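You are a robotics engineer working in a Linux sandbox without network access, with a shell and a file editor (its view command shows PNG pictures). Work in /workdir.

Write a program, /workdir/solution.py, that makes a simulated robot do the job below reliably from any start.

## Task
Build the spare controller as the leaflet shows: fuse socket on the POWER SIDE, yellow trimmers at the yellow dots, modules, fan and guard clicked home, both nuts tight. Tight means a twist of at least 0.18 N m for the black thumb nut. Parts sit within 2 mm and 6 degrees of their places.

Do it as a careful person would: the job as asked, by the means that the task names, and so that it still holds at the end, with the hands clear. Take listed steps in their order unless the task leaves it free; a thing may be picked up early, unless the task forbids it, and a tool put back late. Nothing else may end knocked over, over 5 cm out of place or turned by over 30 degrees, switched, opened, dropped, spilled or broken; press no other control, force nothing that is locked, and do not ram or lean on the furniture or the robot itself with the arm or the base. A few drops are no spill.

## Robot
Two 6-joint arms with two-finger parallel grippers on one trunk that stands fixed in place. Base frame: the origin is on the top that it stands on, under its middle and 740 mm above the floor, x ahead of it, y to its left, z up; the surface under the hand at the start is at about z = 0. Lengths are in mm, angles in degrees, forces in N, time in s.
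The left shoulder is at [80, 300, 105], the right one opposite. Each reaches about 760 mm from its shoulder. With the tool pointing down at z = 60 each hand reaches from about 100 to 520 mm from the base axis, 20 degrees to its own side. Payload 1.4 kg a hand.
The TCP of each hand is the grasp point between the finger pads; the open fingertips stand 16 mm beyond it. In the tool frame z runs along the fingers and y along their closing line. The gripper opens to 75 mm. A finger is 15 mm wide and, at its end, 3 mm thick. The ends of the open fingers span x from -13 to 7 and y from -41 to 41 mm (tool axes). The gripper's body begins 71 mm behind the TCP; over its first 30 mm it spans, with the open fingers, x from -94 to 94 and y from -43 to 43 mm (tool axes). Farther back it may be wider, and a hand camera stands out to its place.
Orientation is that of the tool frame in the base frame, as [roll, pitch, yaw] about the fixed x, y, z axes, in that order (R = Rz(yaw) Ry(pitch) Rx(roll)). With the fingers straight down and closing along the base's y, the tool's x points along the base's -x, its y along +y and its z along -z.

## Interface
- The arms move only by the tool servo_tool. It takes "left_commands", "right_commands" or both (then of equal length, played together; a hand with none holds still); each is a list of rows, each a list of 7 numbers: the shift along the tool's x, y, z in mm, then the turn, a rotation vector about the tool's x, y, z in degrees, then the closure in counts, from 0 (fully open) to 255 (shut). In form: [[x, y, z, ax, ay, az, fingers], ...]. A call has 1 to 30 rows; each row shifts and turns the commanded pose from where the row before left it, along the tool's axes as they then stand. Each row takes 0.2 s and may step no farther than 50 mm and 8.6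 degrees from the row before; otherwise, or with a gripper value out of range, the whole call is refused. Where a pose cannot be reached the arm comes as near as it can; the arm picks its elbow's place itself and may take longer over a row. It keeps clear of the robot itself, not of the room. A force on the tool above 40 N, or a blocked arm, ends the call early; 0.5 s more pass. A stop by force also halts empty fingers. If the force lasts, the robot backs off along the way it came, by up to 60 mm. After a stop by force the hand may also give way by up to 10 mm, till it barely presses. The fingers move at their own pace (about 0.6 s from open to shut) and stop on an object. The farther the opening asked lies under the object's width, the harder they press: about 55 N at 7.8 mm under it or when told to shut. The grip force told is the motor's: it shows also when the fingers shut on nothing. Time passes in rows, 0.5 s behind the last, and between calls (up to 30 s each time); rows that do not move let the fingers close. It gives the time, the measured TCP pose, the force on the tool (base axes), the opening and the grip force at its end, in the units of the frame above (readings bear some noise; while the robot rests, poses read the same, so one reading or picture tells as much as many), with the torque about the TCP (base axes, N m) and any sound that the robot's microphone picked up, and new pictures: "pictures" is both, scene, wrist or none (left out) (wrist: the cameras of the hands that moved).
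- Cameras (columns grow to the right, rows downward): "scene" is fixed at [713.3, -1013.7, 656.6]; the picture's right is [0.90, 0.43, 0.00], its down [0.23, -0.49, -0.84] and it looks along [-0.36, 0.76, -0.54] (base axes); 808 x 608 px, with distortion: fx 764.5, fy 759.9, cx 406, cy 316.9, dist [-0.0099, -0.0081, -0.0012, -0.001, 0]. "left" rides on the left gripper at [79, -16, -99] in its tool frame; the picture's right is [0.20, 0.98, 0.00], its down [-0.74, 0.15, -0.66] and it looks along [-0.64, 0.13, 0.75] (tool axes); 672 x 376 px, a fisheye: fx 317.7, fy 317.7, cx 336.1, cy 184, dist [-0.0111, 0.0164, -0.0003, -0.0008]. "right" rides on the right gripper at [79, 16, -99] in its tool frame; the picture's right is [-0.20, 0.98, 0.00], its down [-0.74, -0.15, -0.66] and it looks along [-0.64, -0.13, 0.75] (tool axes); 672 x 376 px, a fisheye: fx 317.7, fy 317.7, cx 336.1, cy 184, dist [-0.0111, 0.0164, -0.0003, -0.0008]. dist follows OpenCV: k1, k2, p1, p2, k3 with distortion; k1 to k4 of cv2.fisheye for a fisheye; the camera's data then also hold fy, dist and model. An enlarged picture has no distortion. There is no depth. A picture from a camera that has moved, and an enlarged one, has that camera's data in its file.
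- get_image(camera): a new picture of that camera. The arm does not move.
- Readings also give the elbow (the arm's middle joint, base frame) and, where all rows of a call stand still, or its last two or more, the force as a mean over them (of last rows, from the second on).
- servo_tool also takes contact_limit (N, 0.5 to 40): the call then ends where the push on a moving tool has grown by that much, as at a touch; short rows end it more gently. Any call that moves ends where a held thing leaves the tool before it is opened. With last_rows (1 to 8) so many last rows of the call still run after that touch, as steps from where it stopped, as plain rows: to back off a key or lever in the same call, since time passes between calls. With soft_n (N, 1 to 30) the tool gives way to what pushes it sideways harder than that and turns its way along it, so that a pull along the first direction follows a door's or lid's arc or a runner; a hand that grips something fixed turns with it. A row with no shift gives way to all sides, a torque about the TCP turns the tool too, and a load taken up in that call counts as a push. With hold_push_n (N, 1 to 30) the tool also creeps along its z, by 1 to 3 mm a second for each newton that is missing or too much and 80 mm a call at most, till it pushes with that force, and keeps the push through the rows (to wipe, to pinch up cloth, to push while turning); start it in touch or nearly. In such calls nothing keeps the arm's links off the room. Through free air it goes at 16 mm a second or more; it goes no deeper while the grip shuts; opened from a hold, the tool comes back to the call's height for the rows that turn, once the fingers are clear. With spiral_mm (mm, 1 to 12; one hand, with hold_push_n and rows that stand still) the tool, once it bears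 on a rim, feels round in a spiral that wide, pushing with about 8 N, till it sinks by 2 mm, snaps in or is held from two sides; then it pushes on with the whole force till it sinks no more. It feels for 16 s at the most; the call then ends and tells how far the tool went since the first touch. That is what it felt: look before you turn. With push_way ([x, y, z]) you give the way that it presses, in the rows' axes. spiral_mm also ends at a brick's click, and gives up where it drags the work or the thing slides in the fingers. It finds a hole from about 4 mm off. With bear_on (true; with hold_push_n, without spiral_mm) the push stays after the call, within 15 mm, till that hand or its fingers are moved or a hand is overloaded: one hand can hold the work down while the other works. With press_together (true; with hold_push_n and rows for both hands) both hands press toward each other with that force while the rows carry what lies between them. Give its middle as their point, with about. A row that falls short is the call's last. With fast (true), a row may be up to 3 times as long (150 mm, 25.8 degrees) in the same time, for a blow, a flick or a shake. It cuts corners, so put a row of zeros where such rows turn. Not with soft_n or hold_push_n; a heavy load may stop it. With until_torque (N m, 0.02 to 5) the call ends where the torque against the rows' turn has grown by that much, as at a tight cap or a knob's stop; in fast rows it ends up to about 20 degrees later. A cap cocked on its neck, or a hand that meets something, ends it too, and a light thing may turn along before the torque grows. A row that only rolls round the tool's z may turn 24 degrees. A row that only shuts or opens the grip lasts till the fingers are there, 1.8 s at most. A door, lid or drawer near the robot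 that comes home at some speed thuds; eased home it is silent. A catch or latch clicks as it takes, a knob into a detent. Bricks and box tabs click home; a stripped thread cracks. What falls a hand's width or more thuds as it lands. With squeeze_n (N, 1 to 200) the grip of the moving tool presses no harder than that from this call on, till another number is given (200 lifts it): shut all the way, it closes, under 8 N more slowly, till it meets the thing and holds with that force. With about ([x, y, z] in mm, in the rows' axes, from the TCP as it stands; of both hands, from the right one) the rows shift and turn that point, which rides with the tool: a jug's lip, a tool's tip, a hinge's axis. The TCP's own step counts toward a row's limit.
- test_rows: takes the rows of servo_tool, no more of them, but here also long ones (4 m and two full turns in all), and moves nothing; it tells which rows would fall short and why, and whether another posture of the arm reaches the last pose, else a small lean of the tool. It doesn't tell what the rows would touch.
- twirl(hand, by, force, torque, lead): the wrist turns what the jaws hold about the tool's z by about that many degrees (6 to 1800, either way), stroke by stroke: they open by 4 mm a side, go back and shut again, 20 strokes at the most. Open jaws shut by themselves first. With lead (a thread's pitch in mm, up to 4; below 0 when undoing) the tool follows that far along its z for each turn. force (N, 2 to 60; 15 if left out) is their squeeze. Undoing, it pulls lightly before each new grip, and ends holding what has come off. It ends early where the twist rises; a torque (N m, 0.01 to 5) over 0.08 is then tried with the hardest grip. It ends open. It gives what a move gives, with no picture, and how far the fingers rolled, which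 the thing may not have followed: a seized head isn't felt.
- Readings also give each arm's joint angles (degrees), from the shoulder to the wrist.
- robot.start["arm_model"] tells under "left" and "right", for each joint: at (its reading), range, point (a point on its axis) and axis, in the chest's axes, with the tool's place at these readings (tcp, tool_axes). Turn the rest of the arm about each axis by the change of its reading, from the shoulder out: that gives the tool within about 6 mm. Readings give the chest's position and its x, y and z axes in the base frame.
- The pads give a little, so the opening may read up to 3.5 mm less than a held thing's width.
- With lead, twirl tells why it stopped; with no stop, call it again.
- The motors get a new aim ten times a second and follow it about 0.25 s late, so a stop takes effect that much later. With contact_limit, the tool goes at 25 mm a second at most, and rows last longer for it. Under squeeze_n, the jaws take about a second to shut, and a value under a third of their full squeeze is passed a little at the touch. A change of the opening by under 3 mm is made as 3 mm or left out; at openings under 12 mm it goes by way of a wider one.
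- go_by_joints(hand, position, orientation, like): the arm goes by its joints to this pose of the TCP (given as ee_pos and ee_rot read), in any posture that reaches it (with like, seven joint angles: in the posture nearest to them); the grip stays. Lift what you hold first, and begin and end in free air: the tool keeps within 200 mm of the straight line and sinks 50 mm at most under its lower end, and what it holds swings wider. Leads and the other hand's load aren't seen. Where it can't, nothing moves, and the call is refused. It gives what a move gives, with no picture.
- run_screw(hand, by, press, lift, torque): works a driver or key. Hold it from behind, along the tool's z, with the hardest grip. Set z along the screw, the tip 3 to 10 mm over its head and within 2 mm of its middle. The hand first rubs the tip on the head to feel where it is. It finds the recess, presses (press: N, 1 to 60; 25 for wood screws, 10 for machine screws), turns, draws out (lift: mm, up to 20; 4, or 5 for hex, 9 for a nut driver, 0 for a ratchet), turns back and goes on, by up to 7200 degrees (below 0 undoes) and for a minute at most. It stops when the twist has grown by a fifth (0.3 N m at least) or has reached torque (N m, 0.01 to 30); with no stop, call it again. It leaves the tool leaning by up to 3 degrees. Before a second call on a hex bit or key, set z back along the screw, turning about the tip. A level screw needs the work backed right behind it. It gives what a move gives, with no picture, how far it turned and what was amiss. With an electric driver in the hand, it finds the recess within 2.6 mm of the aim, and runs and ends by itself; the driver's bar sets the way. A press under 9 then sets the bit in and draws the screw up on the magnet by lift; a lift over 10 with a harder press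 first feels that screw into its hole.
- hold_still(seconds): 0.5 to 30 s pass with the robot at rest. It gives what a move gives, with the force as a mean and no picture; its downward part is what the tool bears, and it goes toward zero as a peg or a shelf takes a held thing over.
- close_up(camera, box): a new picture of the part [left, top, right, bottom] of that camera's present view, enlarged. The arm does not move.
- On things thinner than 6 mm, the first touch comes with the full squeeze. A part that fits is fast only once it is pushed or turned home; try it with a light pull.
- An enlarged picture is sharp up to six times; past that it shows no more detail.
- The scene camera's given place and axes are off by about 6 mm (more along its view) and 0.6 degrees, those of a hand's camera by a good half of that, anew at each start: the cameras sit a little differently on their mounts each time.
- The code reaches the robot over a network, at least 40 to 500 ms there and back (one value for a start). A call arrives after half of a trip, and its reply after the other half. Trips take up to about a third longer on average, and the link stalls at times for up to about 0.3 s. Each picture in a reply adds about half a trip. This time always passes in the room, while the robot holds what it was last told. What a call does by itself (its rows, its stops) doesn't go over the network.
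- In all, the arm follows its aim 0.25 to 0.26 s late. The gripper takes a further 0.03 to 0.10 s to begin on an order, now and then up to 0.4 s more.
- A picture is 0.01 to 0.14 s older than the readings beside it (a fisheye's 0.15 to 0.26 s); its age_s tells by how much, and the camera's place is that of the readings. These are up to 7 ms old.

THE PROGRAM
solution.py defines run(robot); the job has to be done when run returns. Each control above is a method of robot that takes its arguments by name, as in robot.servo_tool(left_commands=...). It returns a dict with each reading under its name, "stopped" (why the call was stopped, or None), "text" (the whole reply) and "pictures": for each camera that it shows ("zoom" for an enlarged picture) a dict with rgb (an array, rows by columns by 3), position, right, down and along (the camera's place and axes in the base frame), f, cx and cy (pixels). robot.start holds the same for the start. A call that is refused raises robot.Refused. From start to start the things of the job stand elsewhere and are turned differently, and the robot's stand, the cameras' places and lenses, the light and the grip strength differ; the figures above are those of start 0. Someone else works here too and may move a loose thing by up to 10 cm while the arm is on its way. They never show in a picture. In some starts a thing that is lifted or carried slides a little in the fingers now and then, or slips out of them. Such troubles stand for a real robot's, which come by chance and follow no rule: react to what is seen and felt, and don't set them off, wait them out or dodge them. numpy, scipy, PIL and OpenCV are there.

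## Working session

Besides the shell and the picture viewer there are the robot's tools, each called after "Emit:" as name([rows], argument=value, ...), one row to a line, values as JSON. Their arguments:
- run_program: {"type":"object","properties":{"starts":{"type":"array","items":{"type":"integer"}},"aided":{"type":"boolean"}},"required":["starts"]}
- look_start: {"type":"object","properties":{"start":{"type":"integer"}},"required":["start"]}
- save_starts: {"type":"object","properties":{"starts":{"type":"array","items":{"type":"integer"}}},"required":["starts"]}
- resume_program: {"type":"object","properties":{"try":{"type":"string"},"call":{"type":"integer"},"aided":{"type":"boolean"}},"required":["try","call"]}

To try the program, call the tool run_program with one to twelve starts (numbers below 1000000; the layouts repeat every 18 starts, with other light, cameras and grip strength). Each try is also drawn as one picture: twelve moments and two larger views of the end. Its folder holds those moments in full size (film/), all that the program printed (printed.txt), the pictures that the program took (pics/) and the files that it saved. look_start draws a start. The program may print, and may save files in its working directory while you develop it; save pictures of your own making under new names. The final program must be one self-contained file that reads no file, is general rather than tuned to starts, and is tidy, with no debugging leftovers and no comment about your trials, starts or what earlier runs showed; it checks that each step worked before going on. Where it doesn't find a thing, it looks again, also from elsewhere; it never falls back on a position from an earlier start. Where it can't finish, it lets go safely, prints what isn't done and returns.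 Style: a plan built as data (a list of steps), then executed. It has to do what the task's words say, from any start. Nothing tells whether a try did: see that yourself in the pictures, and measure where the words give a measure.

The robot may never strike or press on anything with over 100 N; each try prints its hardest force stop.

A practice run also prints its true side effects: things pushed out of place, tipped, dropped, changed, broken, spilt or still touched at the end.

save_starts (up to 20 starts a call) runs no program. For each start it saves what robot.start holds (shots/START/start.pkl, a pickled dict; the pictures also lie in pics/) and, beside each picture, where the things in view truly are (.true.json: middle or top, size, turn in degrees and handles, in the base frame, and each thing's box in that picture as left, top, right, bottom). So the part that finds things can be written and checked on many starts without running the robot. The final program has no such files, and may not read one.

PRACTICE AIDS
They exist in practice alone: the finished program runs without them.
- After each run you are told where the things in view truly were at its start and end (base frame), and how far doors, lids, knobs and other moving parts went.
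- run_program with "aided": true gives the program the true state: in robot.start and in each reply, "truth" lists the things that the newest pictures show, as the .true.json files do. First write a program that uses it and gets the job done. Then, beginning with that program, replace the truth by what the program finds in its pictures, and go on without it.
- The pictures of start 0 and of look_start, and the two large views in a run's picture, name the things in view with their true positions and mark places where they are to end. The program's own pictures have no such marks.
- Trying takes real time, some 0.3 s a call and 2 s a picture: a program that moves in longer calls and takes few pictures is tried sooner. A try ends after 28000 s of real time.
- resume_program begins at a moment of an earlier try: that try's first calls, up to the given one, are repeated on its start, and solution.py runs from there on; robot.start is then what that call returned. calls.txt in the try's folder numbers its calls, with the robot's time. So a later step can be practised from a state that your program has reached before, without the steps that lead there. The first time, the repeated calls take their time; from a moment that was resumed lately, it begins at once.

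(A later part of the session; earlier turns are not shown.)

```bash
cd /workdir; cat src/h_plan.py src/i_move.py
```

```text
# ---------------------------------------------------------------- grips and routes

GRIP_STEP, LYING_LEAN = 3, 18
WRIST = rod(-44, 0, 55, (-260, -160), "other", 8)
GAP, TIGHT_GAP, WIDE_GAP = 4.0, 1.6, 7.0    # between an open finger and the part: as a rule, at least, and at best
# Ways to take a part, the cheapest first: cost, skew of the fingers, their slide off its middle, and gap.
MAKESHIFTS = sorted([(0.0, 0, 0, GAP)] + [(0.6 + skew / 25 + abs(slide) / 7, skew, slide, TIGHT_GAP + 0.24 * skew)
                                          for skew in (0, 9, 18, 30) for slide in (0, -3.5, 3.5)])


@cache
def hand_skin(side, opening):
    """Points on the hand, their normals, and the height by which each has to clear things."""
    near = Shape([solid for solid in fingers(opening) if solid.top[0, 2] > 0])
    far = Shape([solid for solid in fingers(opening) if solid.top[0, 2] < 0] + hand_body(side) + [WRIST])
    points, normals = map(np.concatenate, zip(near.skin(3), far.skin(7)))
    return points, normals, 0.7 + 0.02 * norm(points - (0, 0, 16), axis=1)


@cache
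def crate(kind, margin):
    """Points on the box round a part, and their normals."""
    corners = kind.shape.corners
    return Shape([box(*zip(corners.min(0) - margin, corners.max(0) + margin), "any")]).skin(6)


@dataclass
class Grip:
    """The tool's pose in a part's frame, and the part's width between the fingers."""
    pose: np.ndarray
    width: float
    clean: bool             # whether the fingers meet the part nowhere but on the pinch
    final: bool


@cache
def grips_on(kind):
    """For each pinch and either way round, a full circle of grips about the closing line."""
    grips = []
    for pinch, flip in itertools.product(kind.pinches, (1, -1)):
        window = np.array([pinch.x, pinch.y, pinch.z], float)
        middle, half, axis = window.mean(1), np.ptp(window, axis=1) / 2, np.eye(3)[pinch.axis]
        width = 2 * half[pinch.axis]
        skin = np.r_[hand_skin(1, round(width + 1, 1))[0], hand_skin(1, round(width + 2 * GAP))[0]]
        skin = skin[norm(skin, axis=1) < 2 * kind.shape.radius + 16]
        for angle in range(0, 360, GRIP_STEP):
            way = carry(spin(*axis * angle), np.roll(axis, 1))
            frame = np.eye(4)
            frame[:3, :3] = np.c_[np.cross(flip * axis, way), flip * axis, way]
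            tip = middle + np.clip(2.5 * way, -1, 1) * (half - 5.25 * abs(frame[:3, 0]))
            frame = placed(frame, tip) @ pose(-FINGER_TIP)
            points = carry(frame, skin)
            points = points[norm(points - kind.shape.middle, axis=1) < kind.shape.radius, None]
            inside = (points > kind.shape.bounds[:, 0]) & (points < kind.shape.bounds[:, 1])
            grips.append(Grip(frame, width, not inside.all(2).any(), pinch.final))
    return grips


def tilt_of(tools):
    return np.degrees(np.arccos(np.clip(-tools[..., 2, 2], -1, 1)))


@dataclass
class Room:
    """The room that one arm has for one part."""
    arm: Arm
    heights: np.ndarray

    def clearance(self, frames, points, normals, slack=0.0):
        """How far the points stay over everything, in each of these frames."""
        low = (normals @ frames[:, 2, :3].T).min(1) < -0.03
        world = carry(np.float32(frames), points[low])
        return (world[..., 2] - on_map(self.heights, world) - np.broadcast_to(slack, low.shape)[low]).min(1)

    def costs(self, tools, opening, headroom=0.0):
        """What it costs to come down to each of these tool poses; endless where the arm cannot."""
        leeway = self.arm.leeway(self.arm.solve(tools))
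        if headroom:
            leeway = np.minimum(leeway, self.arm.leeway(self.arm.solve(moved(tools, headroom * UP))) + 2)
        costs, able = np.full(len(tools), np.inf), leeway > 3
        if able.any():
            clear = self.clearance(tools[able], *hand_skin(self.arm.side, round(opening)))
            cost = 0.02 * np.maximum(15 - leeway[able], 0) + 0.002 * tilt_of(tools[able])
            costs[able] = np.where(clear > 0, cost, np.inf)
        return costs

    def table(self, frames, grips, gap, headroom=0.0):
        """The costs of all grips on a part in each of these frames, which differ only in place and yaw."""
        costs = np.full((len(frames), len(grips)), np.inf)
        for number, grip in enumerate(grips):
            tool = frames[0] @ grip.pose
            if abs(tool[2, 1]) < 0.6 and tilt_of(tool) < 62:
                costs[:, number] = self.costs(frames @ grip.pose, grip.width + 2 * gap, headroom)
                if gap > GAP:
                    costs[:, number] = np.maximum(costs[:, number], self.costs(frames @ grip.pose, grip.width + gap))
        return costs


@dataclass
class Goal:
    """Where a part is to go, and how it may be held on the way down to there."""
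    poses: list
    headroom: float
    tilt: float

    def costs(self, room, grips, give=0.0):
        """For each of the poses and each grip."""
        costs = []
        for frame in self.poses:
            tilts = tilt_of(frame @ np.array([grip.pose for grip in grips]))
            cost = room.table(moved(frame, give * UP)[None], grips, TIGHT_GAP, self.headroom)[0]
            able = (tilts <= self.tilt + 2 * give) & [grip.final for grip in grips]
            costs.append(np.where(able, cost + 0.01 * tilts, np.inf))
        return np.array(costs)


@dataclass
class Pick:
    """How a part is to be taken hold of."""
    room: Room
    grip: Grip
    gap: float
    approach: np.ndarray    # the tool's pose in the part's frame before the fingers shut


@dataclass
class Drag:
    """How a part is to be drawn along by a fingertip on its top."""
    arm: Arm
    approach: np.ndarray
    shift: np.ndarray


def fingertip_on(point, attitudes):
    """Tool poses with the lowest edge of the shut fingers on a point."""
    edges = FINGER_TIP + (5.25, 2.8, 0) * np.clip(-3 * attitudes[..., 2, :3], -1, 1)
    tools = attitudes.copy()
    tools[..., :3, 3] = point - (attitudes[..., :3, :3] @ edges[..., None])[..., 0]
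    return tools


def any_attitudes(random, count, tilt):
    """Tool attitudes that lean no farther than this."""
    first, lean, last = random.uniform(size=(3, count))
    return turning(2, 360 * first) @ turning(1, 180 - tilt * lean) @ turning(2, 360 * last)


def lean_cost(lean, most):
    return 0.5 * (lean / max(most, 1)) ** 2


def with_leans(costs, most):
    """A part that is let go with a lean needs only the room of the grip that is so much steeper."""
    circles, steps = costs.reshape(costs.shape[:2] + (-1, 360 // GRIP_STEP)), most // GRIP_STEP
    return np.min([np.roll(circles, step, -1) + lean_cost(step * GRIP_STEP, most)
                   for step in range(-steps, steps + 1)], 0).reshape(costs.shape)


class Route:
    """The cheapest chain of grips and stopovers that takes a thing to its goal."""

    def __init__(self, bench, thing, goal, random, direct=True, stops=120):
        self.thing, self.kind, self.random, self.grips = thing, thing.kind, random, grips_on(thing.kind)
        self.rooms = [Room(arm, bench.heights(arm, thing)) for arm in bench.arms]
        extras = np.where([grip.clean for grip in self.grips], 1.0, np.inf)
        extras = extras + [[0.7 * (not arm.calibrated)] for arm in bench.arms]
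        self.stops, self.leans = zip(*self.find_stops(bench, stops))
        tables = [self.table(frames) for frames in self.stops]
        picks = np.concatenate(tables) + extras
        drops = np.concatenate([with_leans(table, lean) for table, lean in zip(tables, self.leans)])
        places = np.concatenate(self.stops)[:, :2, 3]
        detours = sum(norm(places - end[:2, 3], axis=1) for end in (thing.pose, goal.poses[0])) / 2000
        values = finals = np.array([goal.costs(room, self.grips).min(0) for room in self.rooms])
        for _ in range(4):
            self.worth = np.minimum((picks + values).min((1, 2)), np.inf if direct else 9) + detours
            firsts = (drops + self.worth[:, None, None]).min(0)
            values = np.minimum(firsts, finals)
        self.values = (values if direct else firsts) + extras      # the cost from each arm and grip on

    def table(self, frames, grips=None, gap=GAP):
        return np.stack([room.table(frames, grips or self.grips, gap) for room in self.rooms], 1)

    def pick(self, whim, anyhow=False):
        """The best first grip, or None. A whim lets chance have a say; anyhow, one that leads nowhere will do."""
        thing, best, choice = self.thing, np.inf, None
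        values = np.where([grip.clean for grip in self.grips], np.zeros((2, 1)), np.inf) if anyhow else self.values
        for run in (10, 360 // GRIP_STEP):
            values = values + whim * self.random.uniform(size=(2, len(self.grips) // run)).repeat(run, 1)
        for extra, skew, slide, gap in MAKESHIFTS:
            if values.min() + extra >= best:
                break
            frames = pose(thing.middle) @ turning(2, [-skew, skew]) @ pose(-thing.middle) @ thing.pose
            grips = [replace(grip, pose=moved(grip.pose, slide * np.cross(thing.pose[2, :3], grip.pose[:3, 1])))
                     for grip in self.grips]
            totals = self.table(frames, grips, gap) + values + extra
            if totals.min() < best:
                frame, arm, number = np.unravel_index(totals.argmin(), totals.shape)
                approach = inv(thing.pose) @ frames[frame] @ grips[number].pose
                best, choice = totals.min(), Pick(self.rooms[arm], grips[number], gap, approach)
                DEV("pick cost", data=best + 100 * skew + 1000 * (slide != 0), quiet=None)
        while choice and choice.gap < WIDE_GAP and (opening := choice.grip.width + 2 * choice.gap + 4) < FULL_OPENING:
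            if choice.room.costs((thing.pose @ choice.approach)[None], opening + 3)[0] == np.inf:
                break
            choice.gap += 2
        return choice

    def drag(self):
        """The best way to draw the part to where it can be taken hold of, or None."""
        thing, count = self.thing, 150
        ways, lengths = turning(2, self.random.uniform(0, 360, count))[:, :3, 0], self.random.uniform(15, 130, count)
        frames = np.array([moved(thing.pose, shift) for shift in ways * lengths[:, None]])
        body = carry(thing.pose, crate(self.kind, -3)[0])
        swept = body + np.linspace(0.2, 1.1, 12)[:, None, None, None] * (ways * lengths[:, None])[:, None]
        bumps = (on_map(np.minimum(*(room.heights for room in self.rooms)), swept) > thing.foot + 2).mean((0, 2))
        costs = (self.table(frames) + self.values).min((1, 2)) + 30 * bumps + lengths / 400
        attitudes = any_attitudes(self.random, 1500, 62)
        for number in np.argsort(costs)[:min(12, np.isfinite(costs).sum())]:
            tools, shift = fingertip_on(thing.towing_point(ways[number]), attitudes), ways[number] * lengths[number]
            efforts = np.array([sum(room.costs(moved(tools, share * shift), 0) for share in (0, 0.5, 1))
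                                + (not room.arm.calibrated) for room in self.rooms])
            if efforts.min() < np.inf:
                arm, attitude = np.unravel_index(efforts.argmin(), efforts.shape)
                return Drag(self.rooms[arm].arm, inv(thing.pose) @ tools[attitude], shift)
        return None

    def find_stops(self, bench, count):
        """For each rest of the part: poses on bare bench, and with what lean it may be let go in them."""
        random = self.random
        taken = ~bench.bare | (np.minimum(*(room.heights for room in self.rooms)) > 0)
        space = cv2.distanceTransform(np.uint8(~taken), cv2.DIST_L2, 3)
        points = bench.one("base").middle[:2] + random.uniform(-420, 420, (60 * count, 2))
        size = np.ptp(self.kind.shape.corners, axis=0)
        roomy = np.min([norm(points - arm.foot[:2], axis=1) for arm in bench.arms], 0) > 190
        points = points[roomy & (on_map(space, points) > max(size[1] / 2 + 10, 30))][:10 * count]
        rests = [(np.eye(4), self.kind.lean)] + [(rest, LYING_LEAN) for rest in self.kind.lying]
        rests += [(rest, 0) for rest in self.kind.fallen if angle_between(rest[2, :3], self.thing.pose[2, :3]) < 10]
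        for rest, lean in rests:
            frames = turning(2, random.uniform(0, 360, len(points))) @ self.kind.resting(rest, np.zeros(2))
            frames[:, :2, 3] += points
            frames = frames[~on_map(taken, carry(frames, crate(self.kind, 10)[0][::5])).any(1)]
            if len(frames):
                yield frames[random.permutation(len(frames))[:count]], lean

    def stopover(self, pick):
        """The best pose in which to let go of the part as it is held."""
        hold, best, choice = pick.room.arm.hold, np.inf, None
        worths = np.split(self.worth, np.cumsum([len(frames) for frames in self.stops]))
        options = [(frames, worth, lean, lean_cost(lean, most))
                   for frames, worth, most in zip(self.stops, worths, self.leans)
                   for lean in sorted(range(-most - 2, most + 3), key=abs)]
        for drop, (frames, worth, lean, extra), turn in itertools.product((0, 2, 5, 10, 20), options, self.kind.turns):
            extra += drop / 3
            frames = frames @ turn @ inv(hold) @ spin(y=lean) @ hold
            frames[:, 2, 3] -= carry(frames[0], self.kind.shape.corners)[:, 2].min()
            tools = moved(frames @ inv(hold), drop * UP)
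            if extra + 1 < best and tilt_of(tools[0]) < 65 and abs(tools[0, 2, 1]) < 0.3:
                costs = pick.room.costs(tools, pick.grip.width + 2 * GAP) + np.minimum(worth, 12) + extra
                if costs.min() < best:
                    best, choice = costs.min(), frames[costs.argmin()]
                    DEV("stopover", data=np.r_[lean, tilt_of(tools[0]), best, drop, choice[2, 2]], quiet=None)
        return choice


# ---------------------------------------------------------------- moving about

HOVER = 40


class Mover:
    """Takes the arms from place to place, one at a time."""

    def __init__(self, robot):
        self.robot, self.random = Link(robot), np.random.default_rng(0)
        self.arms = [Arm(self.robot, name) for name in ("left", "right")]
        self.bench = Bench(self.arms)

    def other(self, arm):
        return self.arms[arm is self.arms[0]]

    def go(self, arm, path, **options):
        self.other(arm).command = None
        if not arm.follow(path, **options):
            raise Trouble(f"the {arm.name} arm was stopped: {arm.reply['stopped'] or 'out of reach'}")

    def swing(self, arm, joints):
        """Goes to high joints by way of the folded posture, which clears everything on the bench."""
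        turn = np.eye(6)[0]
        start = arm.rise(arm.joints, np.clip(260 - arm.tool[2, 3], 1, 170))[::-7][::-1]
        self.go(arm, [*start, FOLDED + start[-1] * turn, FOLDED + joints * turn, joints])

    def park(self, arm, joints=None):
        joints = arm.parked if joints is None else joints
        if abs(arm.joints - joints).max() > 8:
            self.swing(arm, joints)

    def headway(self, room, start, end):
        """The least height by which the hand and its load clear things between these joints."""
        arm = room.arm
        way = np.linspace(start, end, 2 + int(abs(end - start).max() / 2))
        if arm.leeway(way).min() < min(0, arm.leeway(way[[0, -1]]).min()):
            return 0.0
        tools = arm.tool_at(way)
        opening = max(arm.opening, FULL_OPENING * (1 - arm.closure / 255))
        least = room.clearance(tools, *hand_skin(arm.side, round(opening))).min()
        return min(least, room.clearance(tools @ arm.hold, *crate(arm.held.kind, 0)).min()) if arm.held else least

    def travel(self, arm, joints):
        """Goes to these joints over everything, and as low as that allows."""
        if not np.isfinite(joints).all():
            raise Trouble(f"the {arm.name} arm is too short")
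        self.park(self.other(arm))
        heights = np.maximum(self.bench.heights(arm), 10)
        room = Room(arm, cv2.dilate(heights, np.ones((25, 25))))
        if arm.tool[2, 3] > 250 and abs(arm.joints[0] - joints[0]) > 60:
            self.swing(arm, FOLDED + joints * np.eye(6)[0])
        ups, downs = arm.rise(arm.joints, 240), arm.rise(joints, 240)
        for up, down in sorted(itertools.product((0, 2, 4, 7, 11, 16, 22, 30), repeat=2), key=sum):
            if max(up, down) <= 2 * min(up, down) + 11 and self.headway(room, ups[up], downs[down]) > 14:
                self.go(arm, ups[1:up + 1][::-3][::-1] + downs[down:0:-3] + [joints])
                break
        else:
            self.swing(arm, downs[-1])
            self.go(arm, downs[::-3])
        DEV("lag", data=arm.command - arm.read_joints)
        arm.relax()

    def vantage(self, arm, point, distance, slant=0, liking=None):
        """Joints from which the hand's camera looks down on a point, if it can at this slant; or None."""
        tools = any_attitudes(self.random, 3000, 70)
        rays = tools[:, :3, :3] @ carry(placed(arm.mount, (0, 0, 0)), (0, -0.22, 0.975))
        distances = distance * (1 + 1.5 * self.random.uniform(size=len(tools)) ** 3)
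        tools[:, :3, 3] = point - rays * distances[:, None] - tools[:, :3, :3] @ arm.mount[:3, 3]
        joints = arm.solve(tools)
        costs = (4 + slant / 5) * abs(np.cos(np.radians(slant)) + rays[:, 2]) + 2 * distances / distance
        costs += norm(joints - arm.joints, axis=1) / 150 if liking is None else liking(joints)
        able = np.flatnonzero((arm.leeway(joints) > 6) & (rays[:, 2] < -0.55))
        room = Room(arm, cv2.dilate(self.bench.heights(arm), np.ones((15, 15))))
        for i in able[np.argsort(costs[able])]:
            eye = point - rays[i] * distances[i]
            sight = np.linspace(eye, point - 40 * rays[i], 60)
            if self.headway(room, joints[i], joints[i]) > 20 and (on_map(room.heights, sight) < sight[:, 2] + 45).all():
                return joints[i]
        return None
```

```bash
cd /workdir; cat src/j_look.py src/k_handle.py
```

```text
# ---------------------------------------------------------------- looking

SPOTTING_ORDER = ("hood", "tray", "board", "rail", "fuse", "terminal block", "driver", "radio", "fan", "guard", "nut")


def lettering(view, base_pose):
    """How much more print the base's floor shows on its -y side than on its +y side."""
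    def print_on(side):
        strip = np.stack(np.meshgrid(np.linspace(-36, 36, 144), side * np.linspace(19, 27, 16), [3]), -1)[:, :, 0]
        light = view.tones_at(view.project(carry(base_pose, strip)))[..., 0]
        return np.median(light.reshape(16, 9, 16).std((0, 2)))
    return print_on(-1) - print_on(1)


class Looker(Mover):
    """Keeps the knowledge of the bench up to date."""

    def __init__(self, robot):
        super().__init__(robot)
        self.calibration = None
        self.scene, self.scene_error = robot.start["pictures"]["scene"], np.eye(4)

    def with_arms(self, view):
        for arm in self.arms:
            view.arms += arm.bodies(arm.joints)
            if arm.held:
                arm.held.pose = arm.tool @ arm.hold
        return view

    def picture(self, arm, point, radius):
        return self.with_arms(arm.view(point, radius))

    def overview(self, turn=PARKED[0]):
        """The scene camera's view, with the arms turned out of its way."""
        for arm in self.arms:
            self.park(arm, np.r_[turn * arm.side, (PARKED if turn > 120 else FOLDED)[1:]])
        view = self.with_arms(scene_view(self.robot))
        view.camera = self.scene_error @ view.camera
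        return view

    def spot_all(self, view, close):
        for name in SPOTTING_ORDER:
            self.bench.spot(view, name, close)
        self.bench.chart(view)

    def get_bearings(self):
        """Finds the base, its POWER SIDE, the leaflet and the parts, and makes the cameras agree."""
        self.bench.things, self.scene_error = [], np.eye(4)
        for turn in (PARKED[0], 100, 60):
            view = self.overview(turn)
            self.bench.spot(view, "hood")
            self.bench.spot(view, "base")
            if self.bench.all("base"):
                break
        else:
            raise Trouble("the base is not to be seen")
        base = self.bench.one("base")
        self.bench.veil(view, base)
        seen = view.refine(BASE, base.pose, (10, 3), 3).pose
        point = view.on_level(view.project(carry(seen, 10 * UP)), 10)[0]
        base.pose, base.seated = pose(point * (1, 1, 0), (0, 0, heading(seen[:3, 0]))), True
        self.bench.spot_leaflet(view)
        self.calibration = Calibration(self.arms, base.pose)
        side = self.calibrate(min(self.arms, key=lambda arm: norm(arm.foot - base.middle)))
        if abs(side) < 0.1:
            raise Trouble("the words POWER SIDE are not to be read")
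        base.pose, base.error = base.pose @ spin(z=180 * (side < 0)), 1.5
        turn = aligning(point - view.eye, carry(base.pose, 10 * UP) - view.eye)
        self.scene_error = pose(view.eye) @ turn @ pose(-view.eye)
        view.camera, self.bench.things = self.scene_error @ view.camera, [base]
        self.bench.spot_leaflet(view)
        self.spot_all(view, close=False)
        self.survey(base.middle, 115)
        for name in ("hood", "board"):
            if self.bench.lacks(name):
                self.search(name)

    def calibrate(self, arm):
        """Looks at the work from several sides; tells on which side the base's floor is lettered."""
        base, sides = self.bench.one("base"), []
        work = max((thing for thing in self.bench.things if thing.seated and thing.kind.floor),
                   key=lambda thing: thing.pose[2, 3])
        for roll, pitch in ((0, 170), (70, 150), (-70, 150), (0, 125), (40, 170), (-40, 135), (0, 150)):
            def liking(joints):
                return (abs(joints[:, 5] - roll) + abs(joints[:, 1:4].sum(1) - pitch)) / 30
            joints = self.vantage(arm, work.pose[:3, 3], 280, liking=liking)
            if joints is None:
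                continue
            arm.open_to(30, now=False)
            self.travel(arm, joints)
            if not sides and not arm.find_mount():
                continue
            view = self.picture(arm, work.middle, 135 if sides else 190)
            self.bench.veil(view, work, base)
            guesses = [work.pose @ spin(z=yaw) for yaw in ((0,) if sides else range(-8, 9, 2))]
            fit = view.locate(work.kind, guesses, 25 if sides else 70, (20, 6), apart=1)
            DEV("calibrate", view, [(work.kind.shape, fit)], offset(fit.pose, work.pose))
            if fit.score > GOOD_FIT:
                sides.append(lettering(view, fit.pose))
                found = self.calibration.add(arm, fit.pose @ inv(work.pose) @ base.pose, fit.spread)
                change = nearest(base.kind, found, base.pose) @ inv(base.pose)
                self.scene_error = change @ self.scene_error
                for thing in self.bench.things:
                    thing.pose = change @ thing.pose
                DEV("trim", None, [], np.r_[arm.trim, sum(sides)])
            if len(sides) == 4:
                break
        arm.calibrated = len(sides) > 1
        if not arm.calibrated:
            raise Trouble(f"the {arm.name} hand's camera does not find the {work.kind.name}")
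        return sum(sides)

    def face(self, point, distance, slant=0):
        """Brings a hand's camera over a point; gives that arm, or None if neither gets there."""
        for arm in sorted(self.arms, key=lambda arm: (not arm.calibrated, norm(arm.foot - point))):
            joints = self.vantage(arm, point, distance, slant)
            if joints is not None:
                if not arm.calibrated:
                    self.calibrate(arm)
                arm.open_to(FULL_OPENING, now=False)
                self.travel(arm, joints)
                return arm
        return None

    def survey(self, point, radius):
        """Looks down on a place with a hand's camera, and finds all loose things there anew."""
        arm, bench = self.face(point, 1.2 * radius + 110), self.bench
        if arm is None:
            return
        view = self.picture(arm, point, radius)
        bench.veil(view, *bench.loose())
        shown = [thing for thing in bench.loose() if view.outline(thing.kind.shape, thing.pose, 100)[-1] > 0.8]
        bench.things = [thing for thing in bench.things if thing not in shown]
        self.spot_all(view, close=True)
        for thing in shown:
            if bench.lacks(thing.kind.name) and not bench.taken(thing):
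                bench.veil(view)
                fit = view.locate(thing.kind, [thing.pose], 12, (6, 6, 4, 4, 4, 6))
                if fit.score > GOOD_FIT:
                    bench.put(thing, fit.pose)
                if fit.score > GOOD_FIT or not on_map(bench.bare, thing.middle):
                    thing.error = 1.5 if fit.score > GOOD_FIT else max(thing.error, 5.0)
                    bench.things.append(thing)
        DEV("survey", view, [(t.kind.shape, Fit(t.pose)) for t in self.bench.loose()], point)

    def search(self, name):
        """Looks for a loose part: from afar, then with the hands' cameras wherever the bench is not bare."""
        bench, base = self.bench, self.bench.one("base")
        self.spot_all(self.overview(), close=False)
        doubt = cv2.blur(np.float32(~bench.bare & (bench.heights(self.arms[0], clutter=0) < 2)), (151, 151))
        grid = carry(base.pose, [(x, y, 0) for x in range(-480, 481, 160) for y in range(-320, 321, 160)])
        grid = [point for point in grid if on_map(doubt, point) > 0]
        for point in sorted(grid, key=lambda point: norm(point - base.middle) / 1000 - min(on_map(doubt, point), 0.2)):
            if bench.loose(name):
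                break
            self.survey(point, 135)
        if not bench.loose(name):
            raise Trouble(f"the {name} is nowhere to be found")

    def find(self, name, point):
        """The loose part of a kind that is nearest to a point, as a close look shows it."""
        bench = self.bench
        for _ in range(5):
            if not bench.loose(name):
                self.search(name)
            thing = min(bench.loose(name), key=lambda each: norm(each.middle - point))
            point, thing.error = thing.middle, max(thing.error, 5.0)
            self.survey(point, thing.kind.shape.radius + 65)
            found = [each for each in bench.loose(name) if norm(each.middle - point) < 40 and each.error < 2]
            if found:
                return min(found, key=lambda each: norm(each.middle - point))
            bench.things = [each for each in bench.things if each is not thing]
            self.survey(point, 150)
        raise Trouble(f"the {name} is not to be made out")

    def sight(self, arm, thing, reach, spread):
        """The pose of a thing as this hand's camera sees it from where it is."""
        kind, shape = thing.kind, thing.kind.shape
        view = self.picture(arm, thing.middle, 1.1 * shape.radius + reach)
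        self.bench.veil(view, thing)
        starts = view.locate(kind, [thing.pose], reach, spread), view.refine(shape, thing.pose, spread, reach / 4, 300)
        fit = view.hunt(shape, thing.pose, spread, [start.pose for start in starts])
        if kind.fallen and fit.edges < 0.74:        # it may lie in another way than was thought
            for other in self.bench.sightings(view, kind, close=True)[:1]:
                DEV("other " + kind.name, view, [(shape, other), (shape, fit)], offset(thing.pose, other.pose))
                fit = other if other.merit > fit.merit + 0.08 else fit
        DEV("sight " + kind.name, view, [(shape, fit)], offset(thing.pose, fit.pose))
        if not fit.likely:
            raise Trouble(f"the {kind.name} is not where it was")
        return nearest(kind, fit.pose, thing.pose)

    def watch(self, thing, host):
        """The pose of a thing in the frame of its host, as the scene camera sees the two."""
        view = self.with_arms(scene_detail(self.robot, self.scene, host.middle, host.kind.shape.radius + 15))
        view.camera = self.scene_error @ view.camera
        self.bench.veil(view, host)
        under = view.refine(host.kind.shape, host.pose, (3, 0.7), 3)
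        self.bench.veil(view, thing, host)
        over = view.refine(thing.kind.shape, under.pose @ inv(host.pose) @ thing.pose, (2, 0.7), 4)
        DEV("watch " + thing.kind.name, view, [(thing.kind.shape, over), (host.kind.shape, under)], np.r_[offset(host.pose, under.pose), offset(inv(host.pose) @ thing.pose, inv(under.pose) @ over.pose)])
        if min(under.score, over.score) < 0.7 * GOOD_FIT:
            raise Trouble(f"the {thing.kind.name} is not to be made out over the {host.kind.name}")
        return inv(under.pose) @ over.pose


# ---------------------------------------------------------------- handling

TOUCH_DEPTH = 13        # so far past a surface the soft arm is sent to press on it with a few newtons


class Handler(Looker):
    """Picks parts up and sets them down."""

    def lift(self, arm, height):
        self.go(arm, arm.rise(arm.joints, height)[1:], stride=10)

    def reach_for(self, arm, thing, approach, opening):
        """Hovers over a thing; gives the joints that approach it as it is seen from there, or None."""
        if not arm.calibrated:
            self.calibrate(arm)
        arm.open_to(opening, now=False)
        self.travel(arm, arm.above(thing.pose @ approach, HOVER))
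        seen = self.sight(arm, thing, 20, (10, 10, 6, 2, 2, 4))
        if thing.kind.shape.radius < 20:    # so small a thing's size tells its distance no better than its level does
            ray = seen[:3, 3] - (arm.tool @ arm.mount)[:3, 3]
            seen = moved(seen, ray / ray[2] * (thing.middle - carry(seen, thing.kind.shape.middle))[2] / 2)
        joints = arm.solve(seen @ approach)
        if arm.leeway(joints) < 0 or norm((seen - thing.pose)[:2, 3]) > 14 or thing.kind.apart(seen, thing.pose) > 15:
            self.bench.put(thing, seen)
            return None
        return joints

    def pick(self, thing, pick):
        """Takes a thing up; False if it turns out to lie too far from where it was thought to."""
        arm, width = pick.room.arm, pick.grip.width
        joints = self.reach_for(arm, thing, pick.approach, width + 2 * pick.gap + 6)
        if joints is None:
            return False
        arm.open_to(width + 2 * pick.gap, now=False)
        path = arm.rise(joints, HOVER)
        self.go(arm, path[:1:-1], stride=12)
        arm.settle(path[2], 0.8)
        self.go(arm, path[1::-1], stride=5)
        DEV("at grip", data=np.r_[offset(arm.tool, arm.tool_at(joints)), tilt_of(arm.tool), arm.tool[2, 0]])
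        arm.settle(joints, 1.0, 1)
        arm.open_to(0)
        DEV("shut", data=np.r_[arm.opening, width, offset(arm.tool, arm.tool_at(joints))])
        higher = arm.solve(moved(arm.tool, 2.5 * (arm.tool @ inv(pick.grip.pose))[:3, 2]))
        if arm.opening > width + 2 and arm.leeway(higher) > 0:      # the fingers caught on a wider ledge below
            arm.open_to(arm.opening + 6)
            arm.settle(higher, 1.0, 2)
            arm.open_to(0)
            DEV("shut again", data=np.r_[arm.opening, width, offset(arm.tool, arm.tool_at(joints))])
        if not -4.5 < arm.opening - width < 2:
            raise Trouble(f"the fingers missed the {thing.kind.name}")
        miss = offset(np.eye(4), inv(arm.tool) @ arm.tool_at(joints)) * (1, 0, 1, 0, 1, 0)
        arm.held, arm.hold = thing, pose(miss[:3], miss[3:]) @ inv(pick.grip.pose)
        self.lift(arm, HOVER)
        self.sense_hold(arm)
        return True

    def touch(self, arm, tool):
        """Sets the shut fingers lightly on what lies under them at this pose."""
        arm.open_to(0)
        path = arm.rise(arm.solve(tool), HOVER)
        self.go(arm, path[:1:-1], stride=10)
        self.go(arm, [path[1], path[0], arm.solve(moved(tool, -TOUCH_DEPTH * UP))], stride=3)

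    def drag(self, thing, drag):
        """Draws a thing along the bench under a fingertip."""
        arm = drag.arm
        joints = self.reach_for(arm, thing, drag.approach, 40)
        if joints is not None:
            tool = arm.tool_at(joints)
            self.touch(arm, tool)
            DEV("touched", data=np.r_[offset(tool, arm.tool), arm.read("ft_force"), arm.joints])
            shifts = np.linspace(0, drag.shift, 9)[1:] - TOUCH_DEPTH * UP
            self.go(arm, [arm.solve(moved(tool, shift)) for shift in shifts], stride=6)
            DEV("dragged", data=np.r_[offset(tool, arm.tool), drag.shift, arm.read("ft_force")])
            thing.pose = moved(thing.pose, drag.shift)
            self.lift(arm, HOVER)

    def sense_hold(self, arm):
        """Measures how the part sits between the fingers."""
        thing, shape, tool = arm.held, arm.held.kind.shape, arm.tool
        if arm.opening < 2:
            raise Trouble(f"the {thing.kind.name} has slipped out")
        middle = carry(arm.hold, shape.middle)
        view = self.picture(arm, carry(tool, middle), shape.radius + 8)
        view.blockers = view.arms
        across = np.cross((0, 1, 0), middle - arm.mount[:3, 3])

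        def slipped(slide, pivot):
            return tool @ pose(middle + slide * across / norm(across), (0, pivot, 0)) @ pose(-middle) @ arm.hold

        def hunt(slip, slides, pivots, turn=0):
            starts = [slipped(slide, turn + pivot) for slide, pivot in itertools.product(slides, pivots)]
            return view.hunt(shape, slipped(0, turn), (2 * slip, 0.7, 2 * slip, 1.5, 3.5 * slip, 2.5), starts, tool)

        fit = hunt(1, (-1.5, 1.5, -3, 3), (0,))
        if fit.edges < 0.7:
            fit = hunt(2.5, range(-9, 10, 3), range(-24, 25, 8))
        if fit.edges < 0.7 and thing.kind.lying:
            other = max((hunt(2.5, (-6, 0, 6), (-12, 12), turn) for turn in range(45, 360, 45)),
                        key=lambda each: each.merit)
            fit = other if other.merit > max(fit.merit + 0.08, 0.6) else fit
        DEV("hold " + thing.kind.name, view, [(shape, fit)], np.r_[offset(arm.hold @ pose(shape.middle), inv(arm.tool) @ fit.pose @ pose(shape.middle)), arm.opening])
        if not fit.likely:
            raise Trouble(f"the {thing.kind.name} has slipped")
        arm.hold = inv(tool) @ fit.pose

    def touch_down(self, arm, tool):
        """Lowers the hand to a pose, and on till it or its load rests on something."""
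        for depth in (8, 16, 24):
            target = moved(tool, -depth * UP)
            free = arm.follow([arm.solve(target)], stride=3, contact_limit=6)
            DEV("touch", data=np.r_[depth, offset(tool, arm.tool), arm.read("ft_force")])
            if not free or arm.tool[2, 3] - target[2, 3] > 5:
                break

    def let_go(self, arm):
        thing, width = arm.held, arm.opening
        arm.relax()
        thing.pose, arm.held = arm.tool @ arm.hold, None
        arm.open_to(max(width + 2 * GAP + 1, 13))
        self.lift(arm, HOVER)

    def set_down(self, arm, frame):
        thing = arm.held
        DEV("set down", data=frame[:3, 3])
        self.travel(arm, arm.above(frame @ inv(arm.hold), 22))
        with suppress(Trouble):
            self.sense_hold(arm)
        tool = frame @ inv(arm.hold)
        self.touch_down(arm, tool if arm.leeway(arm.solve(tool)) > 0 else moved(arm.tool, -22 * UP))
        self.let_go(arm)
        self.bench.put(thing, thing.pose)
        thing.error = 4.0
```

```bash
cd /workdir; cat src/l_fit.py src/m_job.py
```

```text
# ---------------------------------------------------------------- fitting

STUD_SHOULDER = 51.6        # from this height down, the studs fill the holes of board and hood
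NUT_TORQUE, THREAD_PITCH, WINDING_STEP, NUT_OPENING = 0.42, 0.85, 7.5, 38
NUT_GRIP = pose(5 * UP) @ spin(x=180) @ pose(-FINGER_TIP)


@dataclass
class Step:
    """One part to be fitted."""
    title: str
    part: str
    host: str               # what it goes on
    seat: tuple             # its place in the host's frame
    fasten: str             # how it goes home: it rests, clicks or screws
    mouth: float            # how far above its place it first meets what guides it
    headroom: float         # how far above its place it clears everything
    tilt: float = 6         # how far the hand may lean
    pecks: int = 1          # how often it is tried round its aim before the hand feels for the mouth
    watched: bool = False   # whether it hides its host from the hand's camera


def module(title, part, socket):
    return Step(title, part, "board", (*socket, BOARD_TOP), "click", SOCKET_TOP - BOARD_TOP, 30)


PLAN = [
    Step("board", "board", "base", (0, 0, POST_TOP), "rest", STUD_SHOULDER - POST_TOP, 70, tilt=25),
    *[module(f"driver {number}", "driver", socket) for number, socket in enumerate(DRIVER_SOCKETS, 1)],
    module("radio", "radio", RADIO_SOCKET),
    module("terminal block", "terminal block", TERMINAL_SOCKET),
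    module("fuse", "fuse", FUSE_SOCKET),
    Step("hood", "hood", "base", (0, 0, RIM), "rest", STUD_SHOULDER - RIM - HOOD_TOP + 3, 62, tilt=25, watched=True),
    Step("fan", "fan", "hood", (0, 0, HOOD_TOP), "click", 9.7, 22, tilt=10),
    Step("guard", "guard", "hood", (0, 0, HOOD_TOP + 14.5), "click", 6, 22, tilt=10),
    *[Step(f"nut {number}", "nut", "hood", (x, 0, HOOD_TOP), "screw", STUD_TOP - RIM - HOOD_TOP, 30, tilt=1, pecks=7)
      for number, x in enumerate(both(STUD_X), 1)],
]


class Misfit(Trouble):
    """A part lies on its seat in a way that only taking it off again can mend."""


class Fitter(Handler):
    """Puts a held part on its seat, and fastens it."""

    def seat(self, step):
        return self.bench.one(step.host).pose @ pose(step.seat)

    def goal(self, step):
        return Goal([self.seat(step) @ turn for turn in KINDS[step.part].turns], step.headroom, step.tilt)

    def over(self, arm, seat, height):
        """The joints that hold the part at a height over its seat."""
        return arm.solve(seat @ pose(height * UP) @ inv(arm.hold))

    def height(self, arm, seat):
        return (inv(seat) @ arm.tool @ arm.hold)[2, 3]

    def lower(self, arm, seat, start, end):
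        heights = np.linspace(start, end, 1 + int(np.ceil(abs(start - end) / 4)))
        self.go(arm, [self.over(arm, seat, height) for height in heights], stride=6)

    def look_again(self, arm, step, seat):
        """Measures the hold, and gives the seat as it is seen from where the hand is."""
        host = self.bench.one(step.host)
        self.sense_hold(arm)
        if tilt_of(seat @ inv(arm.hold)) > step.tilt + 12:
            raise Trouble(f"the {step.part} has turned in the fingers")
        if step.watched:
            seen = upright(arm.tool @ arm.hold @ inv(self.watch(arm.held, host)))
        else:
            seen = self.sight(arm, host, 6, (2, 0.7))
        seat = nearest(KINDS[step.part], seen @ pose(step.seat), seat)
        DEV("line up", data=offset(np.eye(4), inv(seat) @ arm.tool @ arm.hold))
        return seat

    def entered(self, arm, step, seat):
        return self.robot.clicked or self.height(arm, seat) < step.mouth - min(3, step.mouth / 2)

    def enter(self, arm, step, seat):
        """Takes the part into its mouth, and gives its seat."""
        self.travel(arm, self.over(arm, seat, step.headroom))
        for height in (step.mouth + 22, step.mouth + 4):
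            if height < step.headroom - 8:
                seat = self.look_again(arm, step, seat)
                self.lower(arm, seat, self.height(arm, seat), height)
        catch = step.mouth
        for radius in (0.9, 1.5, 1.0, 2.0):
            seat = self.look_again(arm, step, seat)
            catch = max(catch, self.height(arm, seat) - 8)
            for peck in range(step.pecks):
                aim = seat @ pose(carry(spin(z=137.5 * peck), (radius * min(peck, 1), 0, 0)))
                self.lower(arm, aim, catch + 4, catch + 2.5)
                arm.settle(self.over(arm, aim, catch + 2.5), 0.7)
                DEV("before", data=offset(np.eye(4), inv(seat) @ arm.tool @ arm.hold))
                self.lower(arm, aim, catch, step.mouth - 6.5)
                DEV("enter", data=np.r_[offset(np.eye(4), inv(seat) @ arm.tool @ arm.hold), arm.read("ft_force")])
                if self.entered(arm, step, seat) and not step.watched:
                    return seat
                catch = max(self.height(arm, seat) + 1, step.mouth)
            arm.bear_down(8, spiral_mm=4)
            DEV("spiral", data=np.r_[offset(np.eye(4), inv(seat) @ arm.tool @ arm.hold), arm.read("ft_force")])
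            if self.entered(arm, step, seat):
                return seat
            self.lower(arm, seat, catch + 7, catch + 4)
        raise Trouble(f"the {step.part} does not go in")

    def offer(self, arm, step, seat):
        """Takes the held part down onto its seat, as far as it goes."""
        self.robot.clicked = False
        seat = self.enter(arm, step, seat)
        if step.fasten == "click":
            for force in (18, 24):
                if not self.robot.clicked:
                    arm.bear_down(force)
                    DEV("pushed", data=np.r_[offset(np.eye(4), inv(seat) @ arm.tool @ arm.hold), force, arm.read("ft_force")])
        else:
            height = self.height(arm, seat)
            self.lower(arm, seat, height, min(height, 5))
            self.touch_down(arm, seat @ inv(arm.hold))

    def misfit(self, arm, step, thing):
        """How far a part is seen to be from its place, less what an error along the line of sight explains."""
        seen = thing.pose = self.sight(arm, thing, 6, (2, 2, 3, 2, 2, 3))
        seat = nearest(thing.kind, self.sight(arm, self.bench.one(step.host), 6, (2, 0.7)) @ pose(step.seat), seen)
        miss, ray = offset(np.eye(4), inv(seat) @ seen), carry(inv(seat) @ arm.tool, arm.mount[:3, 3])
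        ray /= norm(ray)
        return miss - np.r_[ray, 0, 0, 0] * (miss[:2] @ ray[:2]) / (ray[:2] @ ray[:2] + 0.3)

    def check(self, arm, step, thing, rise):
        """Makes sure, if need be from several sides, that a part is over its place and no higher than this."""
        for look in range(3):
            if look or step.watched:
                arm = self.face(thing.middle, 150 + thing.kind.shape.radius, slant=50 if step.watched else 30) or arm
            with suppress(Trouble):
                miss = self.misfit(arm, step, thing)
                DEV("CHECK " + step.title, data=miss)
                if norm(miss[:2]) < 3 and -3.5 < miss[2] < rise and norm(miss[3:5]) < 6:
                    return
        raise Misfit(f"the {step.part} does not sit in its place")

    def rest(self, arm, step, thing):
        self.check(arm, step, thing, 2.5)

    def click(self, arm, step, thing):
        """Presses on the part with the shut fingers, unless it has been heard to click already."""
        if self.robot.clicked:
            return
        self.check(arm, step, thing, step.mouth + 1)
        top = carry(thing.pose, thing.kind.shape.corners[:, 2].max() * UP)
        tools = fingertip_on(top, any_attitudes(self.random, 2000, 15))
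        costs = Room(arm, self.bench.heights(arm, thing)).costs(tools, 0) + 0.02 * tilt_of(tools)
        costs += norm(np.nan_to_num(arm.solve(tools)) - arm.joints, axis=1) / 200
        joints = self.reach_for(arm, thing, inv(thing.pose) @ tools[costs.argmin()], 40)
        if joints is None:
            raise Trouble(f"the {step.part} cannot be pressed")
        self.touch(arm, arm.tool_at(joints))
        for force in (18, 24, 30):
            if not self.robot.clicked:
                arm.bear_down(force)
                DEV("poked", data=np.r_[offset(arm.tool_at(joints), arm.tool), force, arm.read("ft_force")])
        if not self.robot.clicked:
            arm.send([np.r_[-3 * UP @ arm.tool[:3, :3], 0, 0, 0]] * 8)
            DEV("rammed", data=np.r_[offset(arm.tool_at(joints), arm.tool), force, arm.read("ft_force")])
        arm.relax()
        self.lift(arm, HOVER)
        if not self.robot.clicked:
            raise Misfit(f"the {step.part} does not click home")

    def longest_stroke(self, arm, nut):
        """Grips in a nut's frame that turn it clockwise, from a pair of its flats on, as far as the arm can."""
        grips = turning(2, -np.arange(0, 600, WINDING_STEP)) @ NUT_GRIP
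        tools = upright(nut.pose) @ grips
        joints = arm.solve(tools)
        able = np.isfinite(Room(arm, self.bench.heights(arm, nut)).costs(tools, NUT_OPENING)) & (arm.leeway(joints) > 7)
        return max((grips[first:first + np.argmin(np.r_[able[first:first + 31], False])]
                    for first in range(0, 48, round(45 / WINDING_STEP))), key=len)

    def stroke(self, arm, nut):
        """Takes a new grip on a nut and turns it; tells whether it has come tight."""
        grips = self.longest_stroke(arm, nut)
        arm.open_to(NUT_OPENING)
        self.travel(arm, arm.above(upright(nut.pose) @ grips[0], 18))
        nut.pose = upright(self.sight(arm, nut, 6, (3, 3, 2, 1, 1, 8)))
        tools = nut.pose @ grips
        self.go(arm, arm.rise(arm.solve(tools[0]), 16)[::-1], stride=6)
        arm.settle(arm.solve(tools[0]), 1.0, 1)
        arm.open_to(0)
        if abs(arm.opening - 24.5) > 3:
            raise Trouble("the fingers missed the nut")
        path = [joints for joints in arm.solve(moved(tools[1:], -3 * UP)) if arm.leeway(joints) > 0]
        arm.follow(path, until_torque=0.6 * NUT_TORQUE)
        DEV("stroke", data=np.r_[len(path), arm.read("moment")[2] * 100, arm.read("ft_force"), arm.joints[5], arm.opening, nut.pose[:3, 3]])
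        for joints in path:
            if joints[5] > arm.joints[5] + 3 and arm.read("moment")[2] < NUT_TORQUE:
                self.go(arm, [joints])
                DEV("notch", data=np.r_[arm.read("moment")[2] * 100, arm.read("ft_force"), arm.joints[5], arm.opening])
        turned = arm.rolled(tools[0])
        nut.pose = nut.pose @ pose(-THREAD_PITCH * turned / 360 * UP, (0, 0, -turned))
        return arm.read("moment")[2] >= NUT_TORQUE

    def screw(self, arm, step, nut):
        """Winds a nut down until it is tight on its seat."""
        if not nut.seated:
            self.check(arm, step, nut, step.mouth - 2)
            nut.seated = True
        arm = max(self.arms, key=lambda each: len(self.longest_stroke(each, nut)) + 12 * (each is arm))
        if not arm.calibrated:
            self.calibrate(arm)
        if not any(self.stroke(arm, nut) for _ in range(30)):
            raise Trouble("the nut does not come tight")
        arm.relax()
        arm.open_to(NUT_OPENING)
        self.lift(arm, 25)
        try:
            self.check(arm, step, nut, 3.5)
        except Misfit as misfit:
            raise Trouble("the nut binds above its seat") from misfit


# ---------------------------------------------------------------- the job

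ATTEMPTS = 10


class Job(Fitter):
    """Works through the plan, and starts a step afresh when something goes wrong in it."""

    def __init__(self, robot):
        super().__init__(robot)
        self.troubles = 0
        self.journey = None     # the route and the pick of the part that was taken last
        self.offered = None     # the arm and the part, from when that is let go on its seat until it is fast

    def take(self, thing, goal, direct):
        """Does the first stage of a thing's way to the goal; gives the arm if that then holds it."""
        for _ in range(3):
            route = Route(self.bench, thing, goal, self.random, direct)
            pick = route.pick(whim=0.4 * self.troubles)
            if pick is None and (drag := route.drag()):
                DEV("drag " + thing.kind.name + " " + drag.arm.name, data=np.r_[drag.shift, tilt_of(thing.pose @ drag.approach), thing.middle])
                return self.drag(thing, drag)
            pick = pick or route.pick(whim=1, anyhow=True)
            if pick is None:
                raise Trouble(f"the {thing.kind.name} cannot be taken hold of")
            DEV("route " + thing.kind.name + " " + pick.room.arm.name, data=np.r_[LAST[0], pick.gap, pick.grip.width, tilt_of(thing.pose @ pick.approach), thing.middle])
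            self.journey = route, pick
            if self.pick(thing, pick):
                return pick.room.arm
        raise Trouble(f"the {thing.kind.name} does not lie where it seems to")

    def put_aside(self, arm):
        route, pick = self.journey
        frame = route.stopover(pick)
        self.set_down(arm, moved(arm.tool, -(arm.tool @ arm.hold)[2, 3] * UP) @ arm.hold if frame is None else frame)

    def fetch(self, step):
        """Gets a part for this step into a hand, held so that it can be fitted; gives arm and seat."""
        goal, point = self.goal(step), self.seat(step)[:3, 3]
        for _ in range(7):
            thing = self.find(step.part, point)
            arm = self.take(thing, goal, direct=True)
            if arm:
                pick = self.journey[1]
                costs = goal.costs(pick.room, [replace(pick.grip, pose=inv(arm.hold))], give=1.5)[:, 0]
                if costs.min() < np.inf:
                    return arm, goal.poses[costs.argmin()]
                self.put_aside(arm)
            point = thing.middle
        raise Trouble(f"the {step.part} cannot be brought into a fit hold")

    def clear_way(self, step):
        """Takes out whatever else lies in or on the work."""
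        base = self.bench.one("base")
        for _ in range(12):
            strays = [thing for thing in self.bench.loose() if base.spans(thing.middle) and thing.kind.name != step.part]
            if not strays:
                return
            thing = self.find(strays[0].kind.name, strays[0].middle)
            later = next(each for each in PLAN if each.part == thing.kind.name)
            seat = base.pose @ pose((*later.seat[:2], 30))
            goal = Goal([seat @ turn for turn in thing.kind.turns], later.headroom, later.tilt)
            if base.spans(thing.middle) and (arm := self.take(thing, goal, direct=False)):
                self.put_aside(arm)
        raise Trouble("the work cannot be cleared")

    def fit(self, step):
        if self.offered is None:
            self.clear_way(step)
            arm, seat = self.fetch(step)
            checkpoint(self, step.title + " held")
            self.offer(arm, step, seat)
            self.offered = arm, arm.held
            self.let_go(arm)
            checkpoint(self, step.title + " offered")
        arm, thing = self.offered
        getattr(self, step.fasten)(arm, step, thing)
        thing.pose, thing.seated, thing.error = nearest(thing.kind, self.seat(step), thing.pose), True, 1.0
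        self.offered = None
        checkpoint(self, step.title + " done")

    def recover(self):
        """Empties the hands and takes them clear."""
        for arm in self.arms:
            thing = arm.held
            if arm.tool[2, 3] > 250 and not thing:
                continue
            arm.command = None
            arm.send([np.zeros(6)])
            if thing and arm.opening > 2:
                self.lift(arm, 25)
                self.put_aside(arm)
                continue
            if thing:
                thing.pose, arm.held = arm.tool @ arm.hold, None
                thing.pose, thing.error = moved(thing.pose, -thing.foot * UP), 20.0
            arm.open_to(max(arm.opening + 2 * GAP, 13))
            self.lift(arm, HOVER)

    def persist(self, title, action, *arguments):
        """Tries an action until it works; False if it never does."""
        for self.troubles in range(ATTEMPTS):
            try:
                if self.troubles:
                    self.recover()
                action(*arguments)
                return True
            except Exception as trouble:
                print(f"{title}: {trouble}")
                DEV("TROUBLE " + title, data=trouble_text(trouble))
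                if isinstance(trouble, Misfit):
                    self.offered = None
        return False

    def withdraw(self):
        with suppress(Exception):
            self.recover()
        for arm in self.arms:
            if arm.held:
                self.touch_down(arm, moved(arm.tool, -(arm.tool @ arm.hold)[2, 3] * UP))
                self.let_go(arm)
            self.park(arm)

    def work(self, plan):
        """Does the steps in their order; gives those that are not done."""
        if not self.persist("getting bearings", self.get_bearings):
            return plan
        checkpoint(self, "bearings")
        for number, step in enumerate(plan):
            if not self.persist(step.title, self.fit, step):
                return plan[number:]
        return []


def run(robot):
    job = Job(robot)
    left = job.work(PLAN)
    with suppress(Exception):
        job.withdraw()
    print("Not done: " + ", ".join(step.title for step in left) if left else "The controller is built.")
```

```bash
cd /workdir/runs; for d in 043*; do echo $d $(grep -ho 'heard:[^.]*' $d/replies.txt | sort | uniq -c | tr '\n' ' '); done; echo; awk '$1>=326 && $1<=410' 043_start33/log.txt | grep -v -E ' lag |spot |  >' | cut -c1-170
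```

```text
043_start33 10 heard: snap
043_start34 10 heard: snap
043_start35 10 heard: snap
043_start39 10 heard: snap
043_start41 10 heard: snap
043_start44 10 heard: snap
043_start45 10 heard: snap
043_start46 10 heard: snap

326 CHECKPOINT driver 4 offered  [wall 835 cpu 192] t=599
326 CHECKPOINT driver 4 done  [wall 835 cpu 192] t=599
329 survey  [ 605.7 -591.8    8. ]
329 route driver right  [   2.9    8.    14.2   43.2  606.3 -590.9    8. ]
332 sight driver 0.94x0.75/1.00 [0.84 1.27 3.74 0.13 0.19 0.19]
337 at grip  [-0.8  0.3 -2.6 -0.   0.2 -0.2 43.  -0.7]
339 shut  [19.5  14.2  -0.11  0.22 -0.08  0.28 -0.02  0.07]
343 shut again  [19.5  14.2   0.91 -0.27 -0.51  0.32  0.23  0.04]
343 TROUBLE driver 5  the fingers missed the driver @ persist>fit>fetch>take>pick
350 survey  [ 606.3 -590.9    8. ]
350 route driver right  [   3.1    8.    14.2   43.2  608.5 -589.6    8. ]
353 sight driver 0.95x0.74/1.00 [0.14 0.25 3.61 0.06 0.2  0.27]
358 at grip  [-0.7  1.1 -4.1  0.1  0.2 -0.1 43.2 -0.7]
360 shut  [19.5  14.2  -0.36  0.08  0.16  0.04 -0.14 -0.  ]
364 shut again  [19.5  14.2  -0.01 -0.36 -0.44  0.32  0.28  0.24]
364 TROUBLE driver 5  the fingers missed the driver @ persist>fit>fetch>take>pick
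371 survey  [ 608.5 -589.6    8. ]
371 route driver right  [   3.7    8.    14.2   43.2  610.2 -589.8    8. ]
374 sight driver 0.93x0.76/1.00 [1.02 0.93 3.67 0.17 0.24 0.26]
379 at grip  [ 1.6 -0.8 -0.1  0.1 -0.3  0.2 42.8 -0.7]
381 shut  [19.5  14.2  -0.26  0.87 -1.41  0.13  0.11  0.06]
385 shut again  [19.1  14.2   1.14 -1.24 -0.84  0.2   0.33  0.29]
385 TROUBLE driver 5  the fingers missed the driver @ persist>fit>fetch>take>pick
392 survey  [ 610.2 -589.8    8. ]
392 route driver right  [   3.7    8.    14.2   43.2  612.1 -588.7    8. ]
395 sight driver 0.96x0.74/1.00 [0.63 1.36 3.7  0.06 0.2  0.17]
398 at grip  [ 0.1  0.5 -0.3  0.1  0.3 -0.1 43.3 -0.7]
399 shut  [19.5  14.2   0.27  0.93 -0.27  0.26  0.19  0.04]
403 shut again  [13.5  14.2   2.46 -1.06 -0.48  0.2   0.39  0.4 ]
405 hold driver 0.90x0.52/0.54 [-1.76 -0.13 -1.66  0.03 -0.28  0.94 13.5 ]
405 set down  [ 441.1 -547.4    0.8   -7.    43.9    1.7    0.     1. ]
408 hold driver 0.83x0.86/0.60 [ 0.46 -0.02 -0.42  0.1   1.36  0.34 13.2 ]
409 touch  [ 8.    0.19 -0.12  1.49 -0.06 -0.7   0.15 -2.4   0.    4.1 ]
```

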